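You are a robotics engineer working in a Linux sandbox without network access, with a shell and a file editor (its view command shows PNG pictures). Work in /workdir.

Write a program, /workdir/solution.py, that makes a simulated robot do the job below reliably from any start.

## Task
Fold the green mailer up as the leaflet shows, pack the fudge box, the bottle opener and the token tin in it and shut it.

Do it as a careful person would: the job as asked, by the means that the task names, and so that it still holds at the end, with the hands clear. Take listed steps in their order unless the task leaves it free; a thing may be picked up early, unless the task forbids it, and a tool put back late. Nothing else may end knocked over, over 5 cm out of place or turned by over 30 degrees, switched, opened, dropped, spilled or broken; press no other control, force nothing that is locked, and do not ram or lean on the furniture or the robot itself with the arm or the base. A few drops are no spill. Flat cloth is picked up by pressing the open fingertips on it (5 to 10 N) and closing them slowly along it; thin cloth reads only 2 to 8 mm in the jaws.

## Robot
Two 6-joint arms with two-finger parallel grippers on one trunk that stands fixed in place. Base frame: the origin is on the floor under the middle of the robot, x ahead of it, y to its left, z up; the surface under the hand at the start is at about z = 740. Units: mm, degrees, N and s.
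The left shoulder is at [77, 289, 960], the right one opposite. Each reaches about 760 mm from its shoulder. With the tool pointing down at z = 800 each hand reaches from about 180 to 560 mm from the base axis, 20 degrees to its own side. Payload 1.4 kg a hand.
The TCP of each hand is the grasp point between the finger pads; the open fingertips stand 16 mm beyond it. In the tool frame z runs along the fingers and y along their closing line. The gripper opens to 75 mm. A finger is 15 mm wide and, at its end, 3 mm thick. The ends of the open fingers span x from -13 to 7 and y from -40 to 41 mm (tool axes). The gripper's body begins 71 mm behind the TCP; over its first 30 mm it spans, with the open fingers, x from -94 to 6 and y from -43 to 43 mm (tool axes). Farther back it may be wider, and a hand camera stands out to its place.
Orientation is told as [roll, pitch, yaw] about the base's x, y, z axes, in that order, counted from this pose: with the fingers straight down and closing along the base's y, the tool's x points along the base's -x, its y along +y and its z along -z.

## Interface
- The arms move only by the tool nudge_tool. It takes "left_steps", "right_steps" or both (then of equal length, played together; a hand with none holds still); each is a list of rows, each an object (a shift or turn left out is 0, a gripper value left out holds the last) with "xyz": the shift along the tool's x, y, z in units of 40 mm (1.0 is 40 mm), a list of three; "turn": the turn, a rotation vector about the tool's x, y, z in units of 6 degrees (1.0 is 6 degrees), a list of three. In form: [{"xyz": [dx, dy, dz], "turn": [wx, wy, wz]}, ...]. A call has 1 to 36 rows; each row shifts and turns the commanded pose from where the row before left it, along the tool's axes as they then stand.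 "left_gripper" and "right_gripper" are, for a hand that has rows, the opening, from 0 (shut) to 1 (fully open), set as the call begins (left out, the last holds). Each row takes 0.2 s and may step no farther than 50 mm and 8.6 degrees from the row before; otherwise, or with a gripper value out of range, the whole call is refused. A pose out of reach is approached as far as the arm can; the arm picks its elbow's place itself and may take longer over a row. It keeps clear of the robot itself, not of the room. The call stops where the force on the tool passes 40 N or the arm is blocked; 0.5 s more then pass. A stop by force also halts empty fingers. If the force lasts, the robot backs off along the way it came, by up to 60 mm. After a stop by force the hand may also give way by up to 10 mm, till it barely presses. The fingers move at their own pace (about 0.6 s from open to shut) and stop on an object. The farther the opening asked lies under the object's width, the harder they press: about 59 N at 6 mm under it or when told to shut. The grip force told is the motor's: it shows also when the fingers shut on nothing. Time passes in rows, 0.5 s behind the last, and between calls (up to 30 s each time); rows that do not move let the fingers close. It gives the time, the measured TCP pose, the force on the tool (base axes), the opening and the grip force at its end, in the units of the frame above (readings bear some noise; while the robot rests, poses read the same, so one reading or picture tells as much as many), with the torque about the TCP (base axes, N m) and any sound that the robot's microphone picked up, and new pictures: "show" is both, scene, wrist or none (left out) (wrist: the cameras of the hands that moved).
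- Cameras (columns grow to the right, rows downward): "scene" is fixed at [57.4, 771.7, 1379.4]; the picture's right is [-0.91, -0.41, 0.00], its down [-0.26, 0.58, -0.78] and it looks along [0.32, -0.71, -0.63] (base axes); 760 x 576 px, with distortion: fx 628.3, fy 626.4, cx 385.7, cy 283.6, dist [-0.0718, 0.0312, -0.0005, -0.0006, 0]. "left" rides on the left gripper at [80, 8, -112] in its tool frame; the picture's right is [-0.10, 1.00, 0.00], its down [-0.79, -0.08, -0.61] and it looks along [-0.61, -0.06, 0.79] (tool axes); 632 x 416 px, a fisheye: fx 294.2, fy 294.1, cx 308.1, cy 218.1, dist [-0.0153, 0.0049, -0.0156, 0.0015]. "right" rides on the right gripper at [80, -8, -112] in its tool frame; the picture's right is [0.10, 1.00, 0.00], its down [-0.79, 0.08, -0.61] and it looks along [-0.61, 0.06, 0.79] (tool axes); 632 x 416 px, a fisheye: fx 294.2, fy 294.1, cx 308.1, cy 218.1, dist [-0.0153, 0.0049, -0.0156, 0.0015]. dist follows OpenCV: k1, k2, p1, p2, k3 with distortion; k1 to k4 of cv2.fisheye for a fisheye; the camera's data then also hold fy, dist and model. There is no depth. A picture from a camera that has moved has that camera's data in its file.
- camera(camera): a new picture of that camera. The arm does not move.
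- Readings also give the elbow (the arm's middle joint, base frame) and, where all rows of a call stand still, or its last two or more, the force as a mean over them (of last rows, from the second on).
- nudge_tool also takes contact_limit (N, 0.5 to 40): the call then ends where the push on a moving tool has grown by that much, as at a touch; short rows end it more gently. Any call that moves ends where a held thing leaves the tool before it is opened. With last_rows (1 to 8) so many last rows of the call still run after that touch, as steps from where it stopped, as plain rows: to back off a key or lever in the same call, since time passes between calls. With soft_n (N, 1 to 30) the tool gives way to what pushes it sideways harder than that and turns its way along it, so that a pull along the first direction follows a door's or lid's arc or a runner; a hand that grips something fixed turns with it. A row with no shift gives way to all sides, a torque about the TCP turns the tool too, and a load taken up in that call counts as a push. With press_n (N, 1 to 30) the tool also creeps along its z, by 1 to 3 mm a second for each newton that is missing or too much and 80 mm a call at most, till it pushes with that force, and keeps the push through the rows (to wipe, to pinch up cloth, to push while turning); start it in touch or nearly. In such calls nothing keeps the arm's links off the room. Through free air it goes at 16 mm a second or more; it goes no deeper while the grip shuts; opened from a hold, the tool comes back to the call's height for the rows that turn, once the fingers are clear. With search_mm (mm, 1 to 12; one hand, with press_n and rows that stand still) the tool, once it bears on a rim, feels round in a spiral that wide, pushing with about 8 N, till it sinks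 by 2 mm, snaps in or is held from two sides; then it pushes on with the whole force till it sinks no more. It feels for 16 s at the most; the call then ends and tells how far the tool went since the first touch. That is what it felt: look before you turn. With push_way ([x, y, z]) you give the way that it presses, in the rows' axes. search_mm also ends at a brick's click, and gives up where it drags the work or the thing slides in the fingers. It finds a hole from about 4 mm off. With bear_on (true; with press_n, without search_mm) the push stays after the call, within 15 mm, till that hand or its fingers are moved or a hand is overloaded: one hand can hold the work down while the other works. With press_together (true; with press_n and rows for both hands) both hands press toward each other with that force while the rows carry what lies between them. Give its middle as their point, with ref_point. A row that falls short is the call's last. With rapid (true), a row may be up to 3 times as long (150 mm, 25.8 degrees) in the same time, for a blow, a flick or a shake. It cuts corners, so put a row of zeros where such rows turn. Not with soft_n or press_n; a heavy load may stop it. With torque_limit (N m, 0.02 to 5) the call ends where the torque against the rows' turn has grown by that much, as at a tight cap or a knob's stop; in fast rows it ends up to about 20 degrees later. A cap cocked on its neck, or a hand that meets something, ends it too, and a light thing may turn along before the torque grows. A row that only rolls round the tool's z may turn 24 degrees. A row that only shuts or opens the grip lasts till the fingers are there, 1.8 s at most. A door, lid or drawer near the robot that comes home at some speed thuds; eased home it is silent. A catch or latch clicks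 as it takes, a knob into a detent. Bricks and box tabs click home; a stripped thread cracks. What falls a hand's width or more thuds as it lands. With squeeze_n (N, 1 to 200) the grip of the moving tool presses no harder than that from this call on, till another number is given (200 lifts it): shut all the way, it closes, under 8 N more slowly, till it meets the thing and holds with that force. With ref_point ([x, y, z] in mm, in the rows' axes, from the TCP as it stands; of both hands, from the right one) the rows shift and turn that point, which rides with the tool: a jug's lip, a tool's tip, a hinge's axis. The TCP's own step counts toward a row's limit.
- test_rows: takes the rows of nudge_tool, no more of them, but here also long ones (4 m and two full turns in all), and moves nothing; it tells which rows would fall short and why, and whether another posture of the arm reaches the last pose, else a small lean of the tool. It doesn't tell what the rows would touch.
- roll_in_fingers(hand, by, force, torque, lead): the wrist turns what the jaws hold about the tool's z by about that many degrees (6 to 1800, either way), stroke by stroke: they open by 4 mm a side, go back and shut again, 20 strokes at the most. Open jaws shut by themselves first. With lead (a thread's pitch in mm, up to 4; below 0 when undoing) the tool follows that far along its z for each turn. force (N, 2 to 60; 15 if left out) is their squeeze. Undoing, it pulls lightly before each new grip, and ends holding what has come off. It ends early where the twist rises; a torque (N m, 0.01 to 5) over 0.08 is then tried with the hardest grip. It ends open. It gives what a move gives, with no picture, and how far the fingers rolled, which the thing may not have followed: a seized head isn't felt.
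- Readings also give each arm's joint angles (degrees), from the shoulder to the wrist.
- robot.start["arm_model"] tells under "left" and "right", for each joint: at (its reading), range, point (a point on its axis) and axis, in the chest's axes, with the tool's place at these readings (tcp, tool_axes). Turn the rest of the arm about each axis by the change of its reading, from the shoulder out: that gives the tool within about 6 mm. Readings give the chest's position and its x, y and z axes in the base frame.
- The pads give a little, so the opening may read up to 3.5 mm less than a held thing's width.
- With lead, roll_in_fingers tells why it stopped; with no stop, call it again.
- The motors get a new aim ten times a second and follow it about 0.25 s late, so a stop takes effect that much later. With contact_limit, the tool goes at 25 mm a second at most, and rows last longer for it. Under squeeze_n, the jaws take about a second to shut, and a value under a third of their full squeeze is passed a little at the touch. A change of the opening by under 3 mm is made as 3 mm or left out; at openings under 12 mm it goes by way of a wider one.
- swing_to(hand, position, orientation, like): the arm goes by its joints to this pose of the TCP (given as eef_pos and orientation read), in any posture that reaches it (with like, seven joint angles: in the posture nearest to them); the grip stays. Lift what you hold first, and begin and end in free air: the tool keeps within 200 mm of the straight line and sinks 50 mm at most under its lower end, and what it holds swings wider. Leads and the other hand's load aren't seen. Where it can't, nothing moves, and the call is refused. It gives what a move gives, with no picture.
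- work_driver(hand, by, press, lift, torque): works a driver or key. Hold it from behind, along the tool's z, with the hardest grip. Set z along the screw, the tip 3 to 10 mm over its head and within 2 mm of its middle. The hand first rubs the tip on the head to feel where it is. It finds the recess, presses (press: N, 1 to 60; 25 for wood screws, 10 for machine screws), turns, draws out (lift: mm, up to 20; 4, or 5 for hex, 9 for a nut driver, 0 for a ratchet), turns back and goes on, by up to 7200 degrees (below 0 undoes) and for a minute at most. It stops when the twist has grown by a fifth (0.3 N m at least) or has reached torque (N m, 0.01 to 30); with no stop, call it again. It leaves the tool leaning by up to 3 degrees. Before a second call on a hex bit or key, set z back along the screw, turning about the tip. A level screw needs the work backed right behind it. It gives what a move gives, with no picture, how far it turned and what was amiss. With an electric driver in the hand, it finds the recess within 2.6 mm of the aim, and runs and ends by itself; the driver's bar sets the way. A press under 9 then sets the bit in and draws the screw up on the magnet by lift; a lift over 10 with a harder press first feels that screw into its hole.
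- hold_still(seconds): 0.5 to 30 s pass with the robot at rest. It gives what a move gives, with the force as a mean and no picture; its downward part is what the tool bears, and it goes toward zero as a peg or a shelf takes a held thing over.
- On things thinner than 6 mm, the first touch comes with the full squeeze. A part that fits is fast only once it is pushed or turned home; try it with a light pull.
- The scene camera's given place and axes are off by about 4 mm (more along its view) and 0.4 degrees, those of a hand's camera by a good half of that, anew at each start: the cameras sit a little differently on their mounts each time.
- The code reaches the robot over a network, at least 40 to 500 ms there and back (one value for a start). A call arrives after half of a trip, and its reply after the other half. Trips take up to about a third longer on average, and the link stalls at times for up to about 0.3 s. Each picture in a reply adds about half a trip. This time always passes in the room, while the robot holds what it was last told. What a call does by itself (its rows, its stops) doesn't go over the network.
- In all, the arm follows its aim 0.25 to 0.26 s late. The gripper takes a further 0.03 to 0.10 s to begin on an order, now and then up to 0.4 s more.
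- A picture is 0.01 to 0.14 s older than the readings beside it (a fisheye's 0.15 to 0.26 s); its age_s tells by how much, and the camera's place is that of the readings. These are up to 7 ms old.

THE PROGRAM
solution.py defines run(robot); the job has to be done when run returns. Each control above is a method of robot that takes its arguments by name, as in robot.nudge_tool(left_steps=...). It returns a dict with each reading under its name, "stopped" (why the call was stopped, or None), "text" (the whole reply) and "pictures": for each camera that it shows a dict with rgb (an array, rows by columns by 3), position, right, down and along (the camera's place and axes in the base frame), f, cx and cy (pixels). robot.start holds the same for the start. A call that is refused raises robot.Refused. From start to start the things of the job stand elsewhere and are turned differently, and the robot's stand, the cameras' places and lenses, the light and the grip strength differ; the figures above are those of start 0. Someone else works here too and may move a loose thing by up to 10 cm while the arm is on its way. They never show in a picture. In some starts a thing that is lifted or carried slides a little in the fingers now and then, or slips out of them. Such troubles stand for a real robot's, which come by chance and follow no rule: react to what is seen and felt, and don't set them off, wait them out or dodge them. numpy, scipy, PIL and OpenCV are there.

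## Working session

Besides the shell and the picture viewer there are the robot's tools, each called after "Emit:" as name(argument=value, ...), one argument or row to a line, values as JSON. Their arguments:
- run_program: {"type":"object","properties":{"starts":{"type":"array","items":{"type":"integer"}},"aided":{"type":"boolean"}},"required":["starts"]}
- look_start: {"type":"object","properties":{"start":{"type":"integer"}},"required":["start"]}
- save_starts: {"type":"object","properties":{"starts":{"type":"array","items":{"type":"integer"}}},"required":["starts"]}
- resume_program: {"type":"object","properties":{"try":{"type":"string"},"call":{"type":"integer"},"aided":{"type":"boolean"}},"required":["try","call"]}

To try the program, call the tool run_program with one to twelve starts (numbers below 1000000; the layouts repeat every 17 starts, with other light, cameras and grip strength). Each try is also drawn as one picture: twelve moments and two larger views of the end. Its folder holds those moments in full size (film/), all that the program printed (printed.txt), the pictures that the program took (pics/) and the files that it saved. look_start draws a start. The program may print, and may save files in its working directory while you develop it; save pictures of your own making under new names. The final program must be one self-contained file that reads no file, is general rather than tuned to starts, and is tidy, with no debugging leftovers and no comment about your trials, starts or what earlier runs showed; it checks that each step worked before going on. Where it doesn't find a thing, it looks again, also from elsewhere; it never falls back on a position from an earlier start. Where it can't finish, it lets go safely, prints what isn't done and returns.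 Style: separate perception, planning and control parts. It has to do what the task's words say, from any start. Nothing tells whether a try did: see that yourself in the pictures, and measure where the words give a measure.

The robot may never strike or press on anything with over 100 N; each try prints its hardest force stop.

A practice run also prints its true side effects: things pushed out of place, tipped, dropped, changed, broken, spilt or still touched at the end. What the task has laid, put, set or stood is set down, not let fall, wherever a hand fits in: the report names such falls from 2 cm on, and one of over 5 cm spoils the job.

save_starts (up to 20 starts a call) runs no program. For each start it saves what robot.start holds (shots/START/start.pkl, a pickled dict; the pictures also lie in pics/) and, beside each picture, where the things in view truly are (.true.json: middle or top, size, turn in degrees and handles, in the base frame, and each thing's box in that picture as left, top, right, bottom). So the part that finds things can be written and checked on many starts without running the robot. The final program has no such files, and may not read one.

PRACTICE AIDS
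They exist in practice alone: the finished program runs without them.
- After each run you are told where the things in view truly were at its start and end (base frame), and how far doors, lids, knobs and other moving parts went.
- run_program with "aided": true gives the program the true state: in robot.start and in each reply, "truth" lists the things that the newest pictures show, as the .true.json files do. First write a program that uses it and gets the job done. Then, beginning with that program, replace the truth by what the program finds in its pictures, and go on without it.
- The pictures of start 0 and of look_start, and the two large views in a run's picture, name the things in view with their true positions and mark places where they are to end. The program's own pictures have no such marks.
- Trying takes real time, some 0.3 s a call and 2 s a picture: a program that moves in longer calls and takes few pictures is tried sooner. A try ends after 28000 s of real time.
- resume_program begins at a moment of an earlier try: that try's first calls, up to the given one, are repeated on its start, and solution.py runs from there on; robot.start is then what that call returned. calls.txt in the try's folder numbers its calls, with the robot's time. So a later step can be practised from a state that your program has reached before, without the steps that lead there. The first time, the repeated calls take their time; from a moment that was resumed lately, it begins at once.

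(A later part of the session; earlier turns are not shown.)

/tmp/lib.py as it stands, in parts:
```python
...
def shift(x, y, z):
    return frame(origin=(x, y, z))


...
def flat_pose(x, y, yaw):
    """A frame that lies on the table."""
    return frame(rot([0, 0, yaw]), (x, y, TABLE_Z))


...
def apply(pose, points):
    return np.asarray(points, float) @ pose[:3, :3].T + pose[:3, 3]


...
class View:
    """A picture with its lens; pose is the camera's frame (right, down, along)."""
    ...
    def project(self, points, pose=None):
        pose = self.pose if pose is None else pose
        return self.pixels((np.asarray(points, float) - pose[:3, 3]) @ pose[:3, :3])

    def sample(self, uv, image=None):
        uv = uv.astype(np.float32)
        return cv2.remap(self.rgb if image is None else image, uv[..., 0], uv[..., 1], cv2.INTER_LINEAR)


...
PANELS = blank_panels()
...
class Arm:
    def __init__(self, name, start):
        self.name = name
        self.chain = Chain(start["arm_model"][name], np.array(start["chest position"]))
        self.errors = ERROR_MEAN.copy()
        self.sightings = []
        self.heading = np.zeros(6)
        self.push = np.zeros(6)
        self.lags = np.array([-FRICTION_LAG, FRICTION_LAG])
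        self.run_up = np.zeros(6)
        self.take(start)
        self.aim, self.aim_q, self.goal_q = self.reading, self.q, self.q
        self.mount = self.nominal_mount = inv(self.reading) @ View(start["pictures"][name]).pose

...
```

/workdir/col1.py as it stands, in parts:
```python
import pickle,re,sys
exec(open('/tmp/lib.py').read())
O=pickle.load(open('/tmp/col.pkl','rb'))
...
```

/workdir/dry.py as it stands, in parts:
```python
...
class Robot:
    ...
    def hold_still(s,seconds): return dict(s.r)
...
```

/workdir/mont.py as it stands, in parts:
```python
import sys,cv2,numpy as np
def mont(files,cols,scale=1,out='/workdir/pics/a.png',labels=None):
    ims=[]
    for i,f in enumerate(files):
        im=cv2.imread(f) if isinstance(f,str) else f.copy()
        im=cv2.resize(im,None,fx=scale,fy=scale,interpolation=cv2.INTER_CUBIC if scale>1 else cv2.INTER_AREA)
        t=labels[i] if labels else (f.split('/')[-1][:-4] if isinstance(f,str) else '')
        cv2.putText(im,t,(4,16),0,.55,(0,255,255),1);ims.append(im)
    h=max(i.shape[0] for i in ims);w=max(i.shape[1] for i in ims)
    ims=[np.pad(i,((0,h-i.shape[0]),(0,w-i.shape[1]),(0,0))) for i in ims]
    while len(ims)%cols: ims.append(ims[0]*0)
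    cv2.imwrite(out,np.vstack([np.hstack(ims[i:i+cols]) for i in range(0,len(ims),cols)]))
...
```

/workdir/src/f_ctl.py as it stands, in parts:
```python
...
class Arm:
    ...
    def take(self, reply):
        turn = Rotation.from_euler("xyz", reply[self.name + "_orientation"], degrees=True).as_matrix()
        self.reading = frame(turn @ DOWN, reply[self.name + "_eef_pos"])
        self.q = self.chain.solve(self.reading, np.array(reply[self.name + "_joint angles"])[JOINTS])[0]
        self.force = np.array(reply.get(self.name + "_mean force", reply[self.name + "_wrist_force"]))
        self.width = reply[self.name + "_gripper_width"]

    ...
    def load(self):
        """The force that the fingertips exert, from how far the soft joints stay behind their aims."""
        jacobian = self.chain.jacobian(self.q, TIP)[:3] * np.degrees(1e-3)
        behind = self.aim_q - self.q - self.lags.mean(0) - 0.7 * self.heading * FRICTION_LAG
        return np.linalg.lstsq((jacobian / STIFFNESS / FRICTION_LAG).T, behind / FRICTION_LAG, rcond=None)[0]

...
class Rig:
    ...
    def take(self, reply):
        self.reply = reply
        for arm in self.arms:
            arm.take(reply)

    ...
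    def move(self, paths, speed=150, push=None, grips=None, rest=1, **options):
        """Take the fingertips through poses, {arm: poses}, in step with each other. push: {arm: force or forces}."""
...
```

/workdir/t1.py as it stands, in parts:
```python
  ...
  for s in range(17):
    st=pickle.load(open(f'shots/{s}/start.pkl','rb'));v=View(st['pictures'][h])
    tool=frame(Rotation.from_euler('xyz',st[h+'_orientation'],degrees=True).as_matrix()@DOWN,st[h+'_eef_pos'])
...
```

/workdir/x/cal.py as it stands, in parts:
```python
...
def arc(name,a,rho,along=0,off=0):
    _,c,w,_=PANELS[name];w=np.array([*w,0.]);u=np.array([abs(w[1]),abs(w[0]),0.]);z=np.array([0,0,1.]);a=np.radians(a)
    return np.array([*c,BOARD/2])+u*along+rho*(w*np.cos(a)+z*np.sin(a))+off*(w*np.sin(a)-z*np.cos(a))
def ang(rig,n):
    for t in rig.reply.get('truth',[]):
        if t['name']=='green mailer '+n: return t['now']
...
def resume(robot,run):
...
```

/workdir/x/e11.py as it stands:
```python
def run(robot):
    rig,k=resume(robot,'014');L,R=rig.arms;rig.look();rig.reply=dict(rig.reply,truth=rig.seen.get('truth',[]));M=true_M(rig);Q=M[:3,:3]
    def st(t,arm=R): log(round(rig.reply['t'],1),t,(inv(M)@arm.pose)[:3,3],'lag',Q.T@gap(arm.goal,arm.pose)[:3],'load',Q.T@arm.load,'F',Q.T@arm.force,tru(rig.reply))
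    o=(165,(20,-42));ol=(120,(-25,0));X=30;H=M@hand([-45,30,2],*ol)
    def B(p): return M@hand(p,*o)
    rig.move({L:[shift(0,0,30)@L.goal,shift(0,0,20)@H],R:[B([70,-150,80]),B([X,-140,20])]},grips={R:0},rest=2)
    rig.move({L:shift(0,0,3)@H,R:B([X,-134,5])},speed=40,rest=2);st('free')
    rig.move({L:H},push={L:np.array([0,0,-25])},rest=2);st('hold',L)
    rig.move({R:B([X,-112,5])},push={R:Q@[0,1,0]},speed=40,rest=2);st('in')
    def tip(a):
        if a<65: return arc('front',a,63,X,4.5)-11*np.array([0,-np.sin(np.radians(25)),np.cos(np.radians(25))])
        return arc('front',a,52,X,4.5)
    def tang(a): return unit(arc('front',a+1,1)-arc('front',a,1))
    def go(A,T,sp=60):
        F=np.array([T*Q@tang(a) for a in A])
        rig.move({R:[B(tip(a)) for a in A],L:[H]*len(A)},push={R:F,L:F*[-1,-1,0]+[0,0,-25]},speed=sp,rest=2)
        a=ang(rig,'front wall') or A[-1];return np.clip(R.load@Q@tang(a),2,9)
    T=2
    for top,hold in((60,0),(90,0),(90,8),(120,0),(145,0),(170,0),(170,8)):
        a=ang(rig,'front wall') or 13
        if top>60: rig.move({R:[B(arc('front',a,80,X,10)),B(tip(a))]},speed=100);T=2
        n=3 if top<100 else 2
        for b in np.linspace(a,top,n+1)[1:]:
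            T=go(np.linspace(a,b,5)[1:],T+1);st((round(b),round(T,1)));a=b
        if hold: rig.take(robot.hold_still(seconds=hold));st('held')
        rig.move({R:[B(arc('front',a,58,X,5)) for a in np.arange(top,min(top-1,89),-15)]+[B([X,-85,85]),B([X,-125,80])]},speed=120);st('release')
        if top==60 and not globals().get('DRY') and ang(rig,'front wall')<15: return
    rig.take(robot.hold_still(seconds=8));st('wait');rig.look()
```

Emit:
resume_program(
  try="014_start16",
  call=58,
  aided=true,
)

```text
start 16: the program ran to its end; ended at 222 s after 39 calls; force stops 0; side effects: invite box is still touched; picture: runs/015_start16/film.png
truly, at the start (base frame, mm): green mailer middle [448.0, 8.0, 741.0], turned -94.0 degrees; fudge box middle [599.0, 433.0, 748.0], turned 173.0 degrees; green mailer inside top [452.0, 7.0, 743.0], turned -94.0 degrees; bottle opener middle [699.0, -274.0, 748.0], turned -14.0 degrees; token tin middle [587.0, -212.0, 748.0], turned 62.0 degrees; green mailer left front ear middle [367.0, 134.0, 741.0], turned to -0.0 degrees (shut 90.0, open 0.0); green mailer front wall middle [358.0, 13.0, 741.0], turned to -0.0 degrees (shut 90.0, open 0.0); green mailer left outer wall middle [456.0, 137.0, 741.0], turned to -0.0 degrees (shut 90.0, open 0.0); green mailer left wall top middle [459.0, 172.0, 741.0], turned to 0.0 degrees (shut 90.0, open 0.0); green mailer right front ear middle [351.0, -108.0, 741.0], turned to -0.0 degrees (shut 90.0, open 0.0); green mailer left inner wall middle [461.0, 206.0, 741.0], turned to 0.0 degrees (shut 90.0, open 0.0); green mailer left back ear middle [545.0, 123.0, 741.0], turned to 0.0 degrees (shut 90.0, open 0.0); green mailer right outer wall middle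 [440.0, -122.0, 741.0], turned to -0.0 degrees (shut 90.0, open 0.0); green mailer back wall middle [538.0, 2.0, 741.0], turned to -0.0 degrees (shut 90.0, open 0.0); green mailer right wall top middle [437.0, -157.0, 741.0], turned to 0.0 degrees (shut 90.0, open 0.0); green mailer right inner wall middle [435.0, -191.0, 741.0], turned to 0.0 degrees (shut 90.0, open 0.0)
truly, at the end (base frame, mm): green mailer middle [461.0, 3.0, 741.0], turned -88.0 degrees; fudge box middle [599.0, 433.0, 748.0], turned 173.0 degrees; green mailer inside top [465.0, 3.0, 743.0], turned -88.0 degrees; bottle opener middle [699.0, -274.0, 748.0], turned -14.0 degrees; token tin middle [587.0, -212.0, 748.0], turned 62.0 degrees; green mailer back wall middle [552.0, 6.0, 742.0], turned to 0.4 degrees (shut 90.0, open 0.0); green mailer left outer wall middle [456.0, 133.0, 742.0], turned to 0.6 degrees (shut 90.0, open 0.0); green mailer left back ear middle [545.0, 127.0, 742.0], turned to 0.6 degrees (shut 90.0, open 0.0); green mailer front wall middle [406.0, 0.0, 773.0], turned to 96.1 degrees (shut 90.0, open 0.0); green mailer left wall top middle [455.0, 167.0, 742.0], turned to -0.0 degrees (shut 90.0, open 0.0); green mailer left front ear middle [383.0, 113.0, 773.0], turned to -44.3 degrees (shut 90.0, open 0.0); green mailer right front ear middle [392.0, -114.0, 773.0], turned to -44.3 degrees (shut 90.0, open 0.0); green mailer left inner wall middle [453.0, 202.0, 743.0], turned to -0.0 degrees (shut 90.0, open 0.0); green mailer lid middle [641.0, 10.0, 742.0], turned to -0.6 degrees (shut 90.0, open 0.0); green mailer left lid wing middle [637.0, 120.0, 742.0], turned to 0.3 degrees (shut 90.0, open 0.0); green mailer right back ear middle [555.0, -115.0, 742.0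], turned to 0.5 degrees (shut 90.0, open 0.0)
truly, parts that move: green mailer left front ear turns from 90 (shut) to 0 (open) degrees: -0 at the start, -77.8 to -0 on the way, -44.3 at the end; green mailer front wall turns from 90 (shut) to 0 (open) degrees: -0 at the start, -0 to 161 on the way, 96.1 at the end; green mailer left outer wall turns from 90 (shut) to 0 (open) degrees: -0 at the start, -0 to 0.6 on the way, 0.6 at the end; green mailer left wall top turns from 90 (shut) to 0 (open) degrees: 0 at the start, 0 to 0 on the way, -0 at the end; green mailer right front ear turns from 90 (shut) to 0 (open) degrees: -0 at the start, -77.8 to -0 on the way, -44.3 at the end; green mailer left inner wall turns from 90 (shut) to 0 (open) degrees: 0 at the start, 0 to 0 on the way, -0 at the end; green mailer left back ear turns from 90 (shut) to 0 (open) degrees: 0 at the start, 0 to 0.6 on the way, 0.6 at the end; green mailer right outer wall turns from 90 (shut) to 0 (open) degrees: -0 at the start, -0 to 0.8 on the way, 0.7 at the end
```

```bash
cd /workdir; cat $(./last)/log.txt | cut -c1-260
```

```text
resumed 129.4 129.4
135.2 free [30.4, -134.9, 3.0] lag [-0.4, 0.9, 2.0] load [-0.9, 2.3, -2.5] F [2.6, -2.8, 3.8] M=[456.0, 2.0, 741.0, -89.0, 0] front=13.1
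137.0 hold [-43.5, 25.3, -5.0] lag [-1.5, 4.7, 7.0] load [-0.9, -0.2, -23.7] F [0.8, 2.1, 27.3] M=[456.0, 2.0, 741.0, -89.0, 0] front=13.1
138.9 in [30.7, -121.0, -1.1] lag [-0.7, 9.0, 6.1] load [-1.2, 5.4, -2.8] F [3.4, -7.3, 4.8] M=[456.0, 2.0, 741.0, -89.0, 0] front=6.2
140.5 [24, 3.0] [31.1, -119.2, 10.8] lag [-1.1, 5.5, 2.2] load [-1.5, 4.4, 1.7] F [-0.5, -2.6, -4.2] M=[456.0, 2.0, 741.0, -89.0, 0] front=18.3
142.1 [42, 3.8] [31.0, -110.7, 27.4] lag [-1.0, 6.6, 2.8] load [-1.2, 6.5, 0.1] F [-0.1, -5.6, -5.7] M=[456.0, 2.0, 741.0, -89.0, 0] front=34.9
143.8 [60, 6.2] [31.2, -92.9, 44.7] lag [-1.2, 3.2, -1.1] load [-1.6, 7.6, -0.4] F [0.4, -6.4, -4.1] M=[456.0, 2.0, 741.0, -89.0, 0] front=57.4
145.6 release [25.5, -123.3, 83.5] lag [4.5, -1.7, -3.5] load [1.5, -1.6, -0.2] F [-2.5, 3.7, -3.1] M=[456.0, 2.0, 741.0, -89.0, 0] front=26.0
149.0 [47, 3.1] [32.0, -99.8, 33.8] lag [-2.0, -0.6, 0.8] load [-0.5, 1.8, 2.6] F [0.1, -2.4, -6.0] M=[456.0, 2.0, 741.0, -89.0, 0] front=48.3
150.6 [69, 4.9] [32.3, -85.7, 43.7] lag [-2.3, 3.6, 4.4] load [-0.6, 4.7, 1.5] F [-0.9, -3.8, -7.0] M=[456.0, 2.0, 741.0, -89.0, 0] front=63.6
152.2 [90, 7.0] [33.6, -64.8, 51.7] lag [-3.6, 1.3, 1.6] load [-1.1, 7.1, -0.8] F [2.8, -7.8, 1.0] M=[456.0, 2.0, 741.0, -89.0, 0] front=87.1
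154.1 release [29.0, -124.2, 79.4] lag [1.0, -0.8, 0.6] load [1.4, -2.9, 2.8] F [-3.2, 4.0, -2.2] M=[456.0, 2.0, 741.0, -89.0, 0] front=42.9
157.3 [59, 2.0] [31.9, -87.3, 45.5] lag [-1.9, -3.7, -2.8] load [-0.3, 1.9, 0.7] F [0.3, -2.5, -5.1] M=[456.0, 2.0, 741.0, -89.0, 0] front=62.9
158.9 [74, 3.8] [32.2, -78.2, 48.8] lag [-2.2, 0.8, 1.3] load [-0.9, 4.2, -0.8] F [-0.0, -3.9, -4.4] M=[456.0, 2.0, 741.0, -89.0, 0] front=72.9
160.6 [90, 5.7] [33.2, -63.6, 52.9] lag [-3.2, 0.1, 0.4] load [-0.9, 5.7, -1.4] F [2.6, -7.8, 1.6] M=[456.0, 2.0, 741.0, -89.0, 0] front=88.4
169.4 held [33.1, -62.9, 53.1] lag [-3.1, -0.6, 0.2] load [-0.7, 5.2, -0.8] F [2.5, -7.3, 1.6] M=[456.0, 2.0, 741.0, -89.0, 0] front=89.3
171.2 release [27.6, -122.4, 81.3] lag [2.4, -2.6, -1.3] load [1.8, -3.6, 2.6] F [-4.0, 3.9, -3.7] M=[456.0, 2.0, 741.0, -89.0, 0] front=51.1
174.6 [86, 4.4] [31.1, -70.2, 49.5] lag [-1.1, 2.7, 3.3] load [-0.6, 4.7, -1.7] F [1.8, -5.7, -0.2] M=[456.0, 2.0, 741.0, -89.0, 0] front=80.8
176.5 [120, 7.9] [37.4, -42.6, 41.0] lag [-7.4, 5.7, 7.6] load [-1.6, 6.9, -3.7] F [3.4, -8.3, 3.8] M=[456.0, 2.0, 741.0, -89.0, 0] front=116.9
178.5 release [27.4, -123.0, 81.4] lag [2.6, -1.9, -1.4] load [1.6, -2.6, 1.4] F [-3.7, 2.9, -3.1] M=[456.0, 2.0, 741.0, -89.0, 0] front=59.4
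182.1 [102, 4.9] [33.9, -54.1, 50.5] lag [-3.9, 1.7, 2.6] load [-1.2, 4.7, -1.8] F [3.3, -6.7, 2.2] M=[456.0, 2.0, 741.0, -89.0, 0] front=99.2
184.1 [145, 9.0] [37.5, -26.8, 30.9] lag [-7.5, 7.8, 3.9] load [-3.7, 11.4, -11.0] F [5.3, -13.1, 12.0] L front ear=-14.0 M=[456.0, 2.0, 741.0, -89.0, 0] R front ear=-14.0 front=142.1
186.4 release [26.5, -122.2, 82.9] lag [3.5, -2.8, -2.9] load [1.7, -3.1, 2.0] F [-3.9, 4.0, -2.8] L front ear=-2.6 M=[456.0, 2.0, 741.0, -89.0, 0] R front ear=-2.6 front=73.2
190.2 [122, 6.1] [33.5, -36.5, 45.2] lag [-3.5, 0.9, 2.7] load [-1.4, 4.9, -3.7] F [3.4, -7.1, 2.8] L front ear=-2.5 M=[456.0, 2.0, 741.0, -89.0, 0] R front ear=-2.5 front=121.2
192.3 [170, 9.0] [32.2, -12.8, 25.4] lag [-2.2, 4.3, -10.7] load [-5.0, 15.4, -22.0] F [7.9, -20.1, 23.6] L back ear=0.6 L front ear=-48.7 L outer=0.6 M=[460.0, 3.0, 741.0, -88.0, 0] R back ear=0.6 R front ear=-48.7 R outer=0.8 back=0.5 front=153.6
194.9 release [24.4, -123.3, 82.7] lag [5.6, -1.7, -2.7] load [1.1, -0.7, -0.8] F [-4.2, 3.5, -3.1] L back ear=0.6 L front ear=-35.0 L lid wing=0.3 L outer=0.6 M=[461.0, 3.0, 741.0, -88.0, 0] R back ear=0.6 R front ear=-35.0 back=0.5 front=83.3 lid=-0.6
198.8 [127, 5.9] [33.8, -32.6, 42.9] lag [-3.8, 1.0, 2.8] load [-1.5, 4.8, -3.4] F [2.5, -5.5, 3.6] L back ear=0.6 L front ear=-35.0 L outer=0.6 M=[461.0, 3.0, 741.0, -88.0, 0] R front ear=-35.0 R outer=0.8 back=0.5 front=121.9 lid=-0.6
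200.8 [170, 9.0] [33.2, -13.6, 19.5] lag [-3.2, 5.0, -4.7] load [-3.3, 9.9, -15.0] F [6.3, -15.0, 18.8] L back ear=0.6 L front ear=-76.6 L outer=0.6 M=[461.0, 3.0, 741.0, -88.0, 0] R back ear=0.6 R front ear=-76.6 R outer=0.8 back=0.5 front=160.9
209.7 held [32.9, -13.1, 19.6] lag [-2.9, 4.5, -4.9] load [-3.2, 9.6, -15.0] F [6.5, -15.3, 19.1] L back ear=0.6 L front ear=-77.8 L outer=0.6 M=[461.0, 3.0, 741.0, -88.0, 0] R back ear=0.5 R front ear=-77.8 R outer=0.7 back=0.5 front=161.0
212.3 release [28.9, -124.8, 79.7] lag [1.1, -0.2, 0.3] load [1.0, -1.7, 1.1] F [-2.7, 2.7, -2.0] L back ear=0.6 L front ear=-44.3 L lid wing=0.3 L outer=0.6 M=[461.0, 3.0, 741.0, -88.0, 0] R back ear=0.5 R front ear=-44.3 back=0.4 front=96.1 lid=-0.6
221.1 wait [29.3, -125.3, 80.0] lag [0.7, 0.3, -0.0] load [0.4, -0.5, 0.0] F [-2.5, 2.7, -2.6] L back ear=0.6 L front ear=-44.3 L lid wing=0.3 L outer=0.6 M=[461.0, 3.0, 741.0, -88.0, 0] R back ear=0.5 R front ear=-44.3 back=0.4 front=96.1 lid=-0.6
```

```bash
cd /workdir
grep -n "154.1" runs/015_start16/calls.txt; python3 - <<'E'
s=open('x/e11.py').read()
a=s.index("    rig.move({L:[shift(0,0,30)");b=s.index("    def tip(a)")
s=s[:a]+s[b:]
s=s.replace("resume(robot,'014')","resume(robot,'015')")
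a=s.index("    T=2\n    for top")
s=s[:a]+'''    for top,hold in((110,0),(110,4),(110,10),(110,30),(110,60)):
        a=ang(rig,'front wall') or 43
        rig.move({R:[B(arc('front',a,80,X,10)),B(tip(a))]},speed=100)
        T=go(np.linspace(a,top,5)[1:],6);st((top,round(T,1)))
        while hold>0: rig.take(robot.hold_still(seconds=min(hold,30)));st('held');hold-=30
        rig.move({R:[B(arc('front',a,58,X,5)) for a in np.arange(top,min(top-1,89),-15)]+[B([X,-85,85]),B([X,-125,80])]},speed=120);st('release')
'''
open('x/e12.py','w').write(s)
E
./mk e12
```

```text
72:72 154.1 s nudge_tool
dry ok 15 calls 30 s []
```

Emit:
resume_program(
  try="015_start16",
  call=72,
  aided=true,
)

```text
start 16: the program ran to its end; ended at 293 s after 21 calls; force stops 0; side effects: invite box is still touched; picture: runs/016_start16/film.png
truly, at the start (base frame, mm): green mailer middle [448.0, 8.0, 741.0], turned -94.0 degrees; fudge box middle [599.0, 433.0, 748.0], turned 173.0 degrees; green mailer inside top [452.0, 7.0, 743.0], turned -94.0 degrees; bottle opener middle [699.0, -274.0, 748.0], turned -14.0 degrees; token tin middle [587.0, -212.0, 748.0], turned 62.0 degrees; green mailer left front ear middle [367.0, 134.0, 741.0], turned to -0.0 degrees (shut 90.0, open 0.0); green mailer front wall middle [358.0, 13.0, 741.0], turned to -0.0 degrees (shut 90.0, open 0.0); green mailer left outer wall middle [456.0, 137.0, 741.0], turned to -0.0 degrees (shut 90.0, open 0.0); green mailer left wall top middle [459.0, 172.0, 741.0], turned to 0.0 degrees (shut 90.0, open 0.0); green mailer right front ear middle [351.0, -108.0, 741.0], turned to -0.0 degrees (shut 90.0, open 0.0); green mailer left inner wall middle [461.0, 206.0, 741.0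], turned to 0.0 degrees (shut 90.0, open 0.0); green mailer left back ear middle [545.0, 123.0, 741.0], turned to 0.0 degrees (shut 90.0, open 0.0); green mailer right outer wall middle [440.0, -122.0, 741.0], turned to -0.0 degrees (shut 90.0, open 0.0); green mailer back wall middle [538.0, 2.0, 741.0], turned to -0.0 degrees (shut 90.0, open 0.0); green mailer right wall top middle [437.0, -157.0, 741.0], turned to 0.0 degrees (shut 90.0, open 0.0); green mailer right inner wall middle [435.0, -191.0, 741.0], turned to 0.0 degrees (shut 90.0, open 0.0)
truly, at the end (base frame, mm): green mailer middle [456.0, 1.0, 741.0], turned -89.0 degrees; fudge box middle [599.0, 433.0, 748.0], turned 173.0 degrees; green mailer inside top [460.0, 2.0, 743.0], turned -89.0 degrees; bottle opener middle [699.0, -274.0, 748.0], turned -14.0 degrees; token tin middle [587.0, -212.0, 748.0], turned 62.0 degrees; green mailer back wall middle [547.0, 3.0, 742.0], turned to 0.1 degrees (shut 90.0, open 0.0); green mailer left outer wall middle [454.0, 131.0, 742.0], turned to 0.1 degrees (shut 90.0, open 0.0); green mailer front wall middle [387.0, 0.0, 771.0], turned to 69.6 degrees (shut 90.0, open 0.0); green mailer left back ear middle [543.0, 124.0, 742.0], turned to 0.1 degrees (shut 90.0, open 0.0); green mailer left wall top middle [453.0, 166.0, 742.0], turned to -0.1 degrees (shut 90.0, open 0.0); green mailer left front ear middle [384.0, 121.0, 770.0], turned to 0.0 degrees (shut 90.0, open 0.0); green mailer right front ear middle [389.0, -121.0, 770.0], turned to 0.0 degrees (shut 90.0, open 0.0); green mailer left inner wall middle [452.0, 201.0, 742.0], turned to -0.0 degrees (shut 90.0, open 0.0); green mailer lid middle [636.0, 5.0, 742.0], turned to -0.1 degrees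 (shut 90.0, open 0.0); green mailer left lid wing middle [634.0, 116.0, 742.0], turned to 0.0 degrees (shut 90.0, open 0.0); green mailer right back ear middle [548.0, -118.0, 742.0], turned to 0.0 degrees (shut 90.0, open 0.0)
truly, parts that move: green mailer left front ear turns from 90 (shut) to 0 (open) degrees: -0 at the start, -0 to -0 on the way, 0 at the end; green mailer front wall turns from 90 (shut) to 0 (open) degrees: -0 at the start, -0 to 118.2 on the way, 69.6 at the end; green mailer left outer wall turns from 90 (shut) to 0 (open) degrees: -0 at the start, -0 to 0.1 on the way, 0.1 at the end; green mailer left wall top turns from 90 (shut) to 0 (open) degrees: 0 at the start, -0.1 to 0 on the way, -0.1 at the end; green mailer right front ear turns from 90 (shut) to 0 (open) degrees: -0 at the start, -0 to -0 on the way, 0 at the end; green mailer left inner wall turns from 90 (shut) to 0 (open) degrees: 0 at the start, 0 to 0 on the way, -0 at the end; green mailer left back ear turns from 90 (shut) to 0 (open) degrees: 0 at the start, 0 to 0.1 on the way, 0.1 at the end; green mailer right outer wall turns from 90 (shut) to 0 (open) degrees: -0 at the start, -0 to 0.2 on the way, 0.1 at the end
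```

```bash
cd /workdir; cat $(./last)/log.txt | cut -c1-260
```

```text
resumed 154.1 154.1
158.8 [110, 7.9] [40.0, -48.8, 45.0] lag [-10.0, 3.4, 6.7] load [-1.9, 7.4, -3.0] F [3.6, -8.3, 2.6] M=[456.0, 2.0, 741.0, -89.0, 0] front=106.5
160.9 release [27.7, -122.3, 81.0] lag [2.3, -2.7, -1.0] load [2.4, -4.6, 3.3] F [-4.3, 2.7, -2.8] M=[456.0, 2.0, 741.0, -89.0, 0] front=54.0
165.0 [110, 5.7] [37.7, -45.2, 48.3] lag [-7.7, -0.3, 3.4] load [-1.1, 5.4, -1.8] F [3.2, -8.0, 3.2] M=[456.0, 2.0, 741.0, -89.0, 0] front=109.8
169.8 held [37.3, -44.4, 48.6] lag [-7.3, -1.0, 3.1] load [-1.1, 5.4, -1.9] F [3.0, -7.7, 2.9] M=[456.0, 2.0, 741.0, -89.0, 0] front=110.6
171.8 release [27.0, -122.5, 81.7] lag [3.0, -2.5, -1.7] load [2.3, -4.2, 3.0] F [-2.9, 4.2, -3.0] M=[456.0, 2.0, 741.0, -89.0, 0] front=63.4
175.6 [110, 6.1] [35.9, -36.6, 58.4] lag [-5.9, -8.8, -6.7] load [-1.0, 4.9, -4.1] F [3.1, -6.7, 3.2] M=[456.0, 2.0, 741.0, -89.0, 0] front=114.3
186.4 held [35.8, -36.1, 58.1] lag [-5.8, -9.4, -6.4] load [-0.8, 4.0, -3.2] F [3.1, -6.3, 3.3] M=[456.0, 2.0, 741.0, -89.0, 0] front=115.0
188.4 release [28.3, -124.0, 81.4] lag [1.7, -1.0, -1.3] load [1.1, -1.7, 0.6] F [-2.9, 3.4, -2.4] M=[456.0, 2.0, 741.0, -89.0, 0] front=67.5
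192.1 [110, 3.8] [36.3, -35.6, 57.9] lag [-6.3, -9.9, -6.2] load [-0.5, 3.1, -2.4] F [3.3, -6.6, 2.9] M=[456.0, 2.0, 741.0, -89.0, 0] front=115.5
222.9 held [36.6, -34.3, 56.8] lag [-6.6, -11.1, -5.1] load [-0.2, 1.5, -0.6] F [2.7, -5.6, 3.1] M=[456.0, 2.0, 741.0, -89.0, 0] front=117.1
225.0 release [27.8, -122.4, 80.9] lag [2.3, -2.6, -0.9] load [2.1, -3.9, 2.5] F [-3.3, 3.3, -1.6] M=[456.0, 2.0, 741.0, -89.0, 0] front=68.9
228.8 [110, 3.1] [36.4, -35.6, 57.8] lag [-6.4, -9.9, -6.1] load [-0.3, 2.5, -2.0] F [3.1, -6.4, 3.0] M=[456.0, 2.0, 741.0, -89.0, 0] front=115.5
259.6 held [36.7, -34.4, 56.7] lag [-6.7, -11.1, -5.0] load [-0.2, 1.4, -0.5] F [2.7, -5.6, 3.1] M=[456.0, 2.0, 741.0, -89.0, 0] front=117.1
290.6 held [36.9, -33.0, 56.4] lag [-6.9, -12.4, -4.7] load [0.1, 0.3, 0.7] F [1.9, -4.4, 2.8] M=[456.0, 1.0, 741.0, -89.0, 0] front=118.2
292.6 release [28.6, -123.6, 81.4] lag [1.4, -1.4, -1.4] load [1.6, -3.0, 2.1] F [-2.8, 4.1, -2.8] M=[456.0, 1.0, 741.0, -89.0, 0] front=69.6
```

```bash
cd /workdir
cat src/[a-y]_*.py > /tmp/lib.py; cat > top.py <<'E'
import pickle,json
exec(open('/tmp/lib.py').read())
ims=[]
for s in range(17):
    st=pickle.load(open(f'shots/{s}/start.pkl','rb'));v=View(st['pictures']['scene'])
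    X,Y=np.meshgrid(np.arange(1100,0,-4.),np.arange(700,-700,-4.),indexing='ij')
    uv,ok=v.project(np.stack([X,Y,X*0+740],-1));im=(v.sample(uv)*ok[...,None]).astype('uint8').copy()
    for x in(200,400,600,800): cv2.line(im,(0,(1100-x)//4),(8,(1100-x)//4),(255,255,0),1)
    P=flat_pose(380,0,-90)
    for *_,o in PANELS.values():
        p=apply(P,np.c_[o,np.zeros(len(o))]);cv2.polylines(im,[np.c_[(700-p[:,1])/4,(1100-p[:,0])/4].astype('int32')],True,(0,255,255),1)
    cv2.putText(im,str(s),(12,20),0,.6,(255,255,255),2);ims.append(im)
ims+=[ims[0]*0]*3
cv2.imwrite('pics/a.png',np.vstack([np.hstack(ims[i:i+5]) for i in range(0,20,5)])[...,::-1])
E
python3 top.py
```

```text
(no output)
```

View /workdir/pics/a.png

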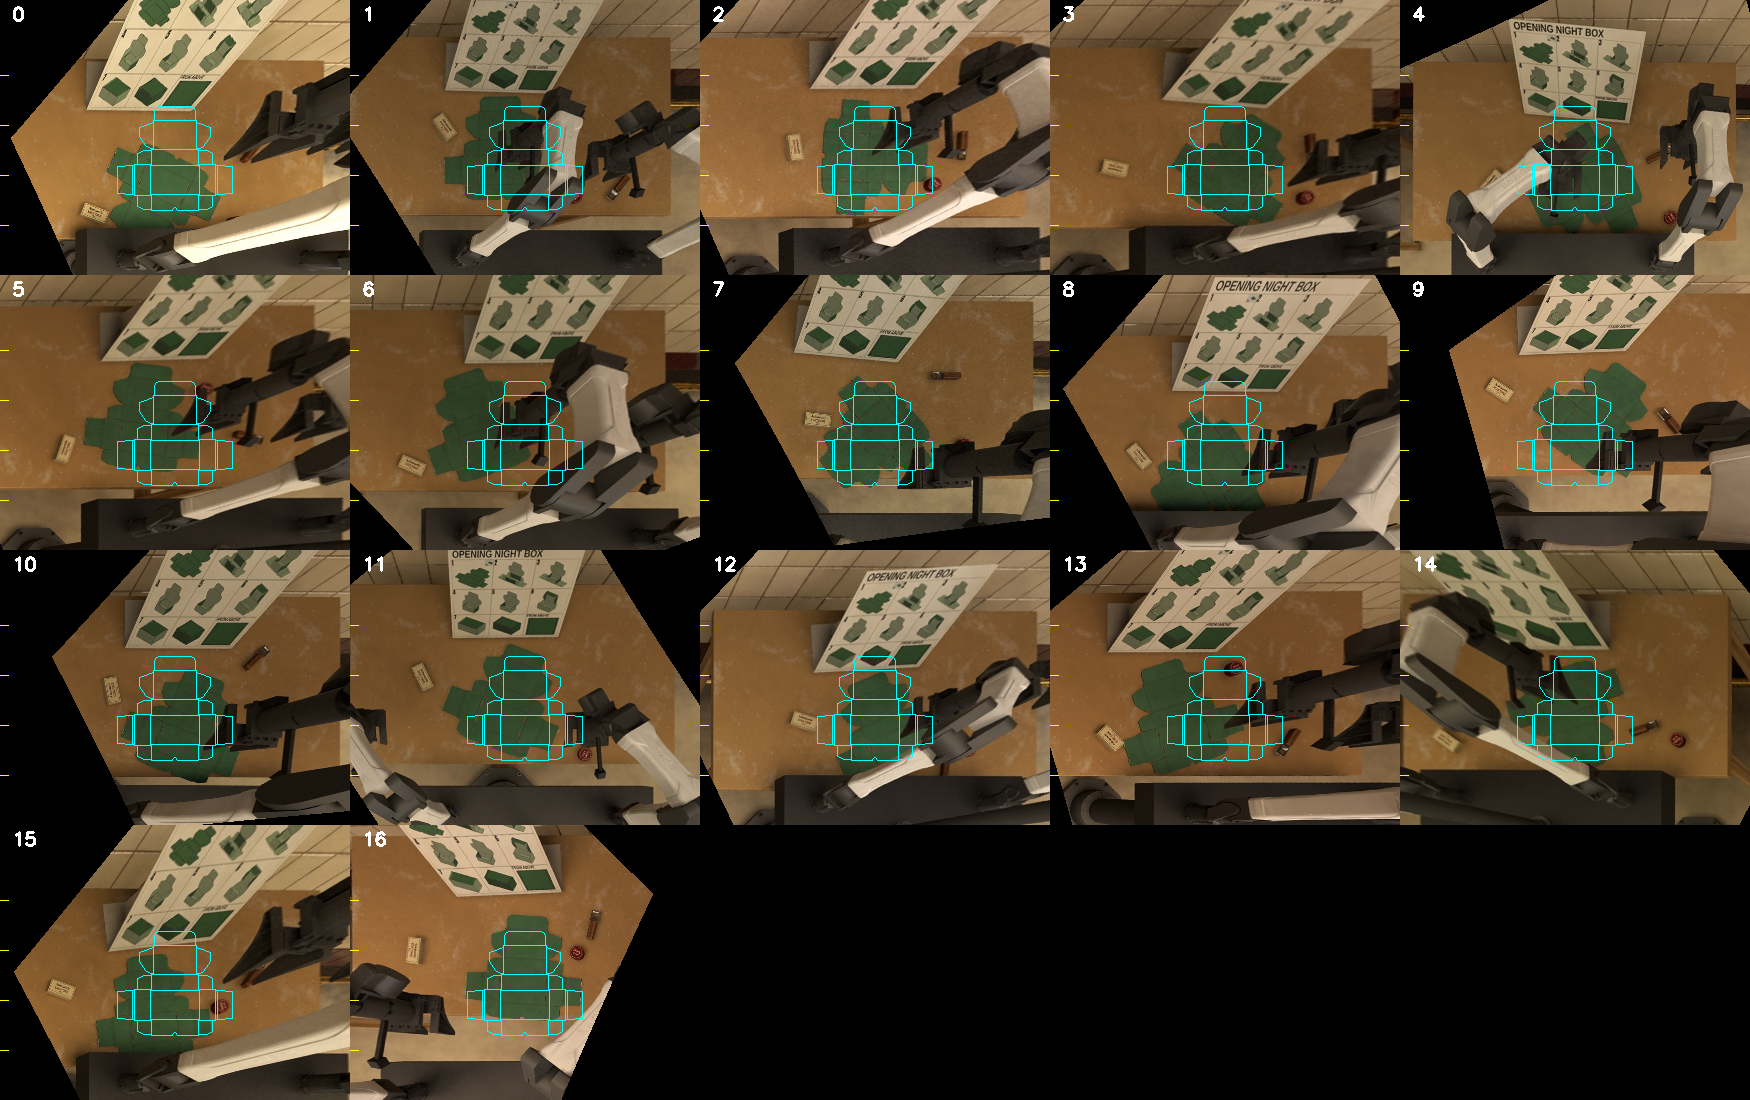

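```bash
cd /workdir && ls && ls src x runs && cat mk last
```

```text
cam.py
col0.py
col1.py
col2.py
col3.py
col4.py
dry.py
fit0.pkl
fit0.py
fit1.py
fit2.py
fit3.py
fit4.py
last
lib0.py
mk
mont.py
pics
runs
shots
solution.py
src
start0
t1.py
t2.py
top.py
x
runs:
002_start1
003_start16
004_start16
005_start16
006_start16
007_start16
008_start16
009_start16
010_start16
011_start16
012_start16
013_start16
014_start16
015_start16
016_start16

src:
a_geom.py
b_kin.py
c_cam.py
d_mailer.py
e_see.py
f_ctl.py

x:
base.py
cal.py
dbg.py
e1.py
e10.py
e11.py
e12.py
e2.py
e3.py
e4.py
e5.py
e6.py
e7.py
e8.py
e9.py
kin.py
#!/bin/bash
cd /workdir; cat src/[a-y]_*.py x/dbg.py x/cal.py x/$1.py > solution.py; [ "$2" = nodry ] || python3 dry.py $2 2>&1 | tail -4
#!/bin/bash
ls -d /workdir/runs/* | tail -${1:-1} | head -1
```

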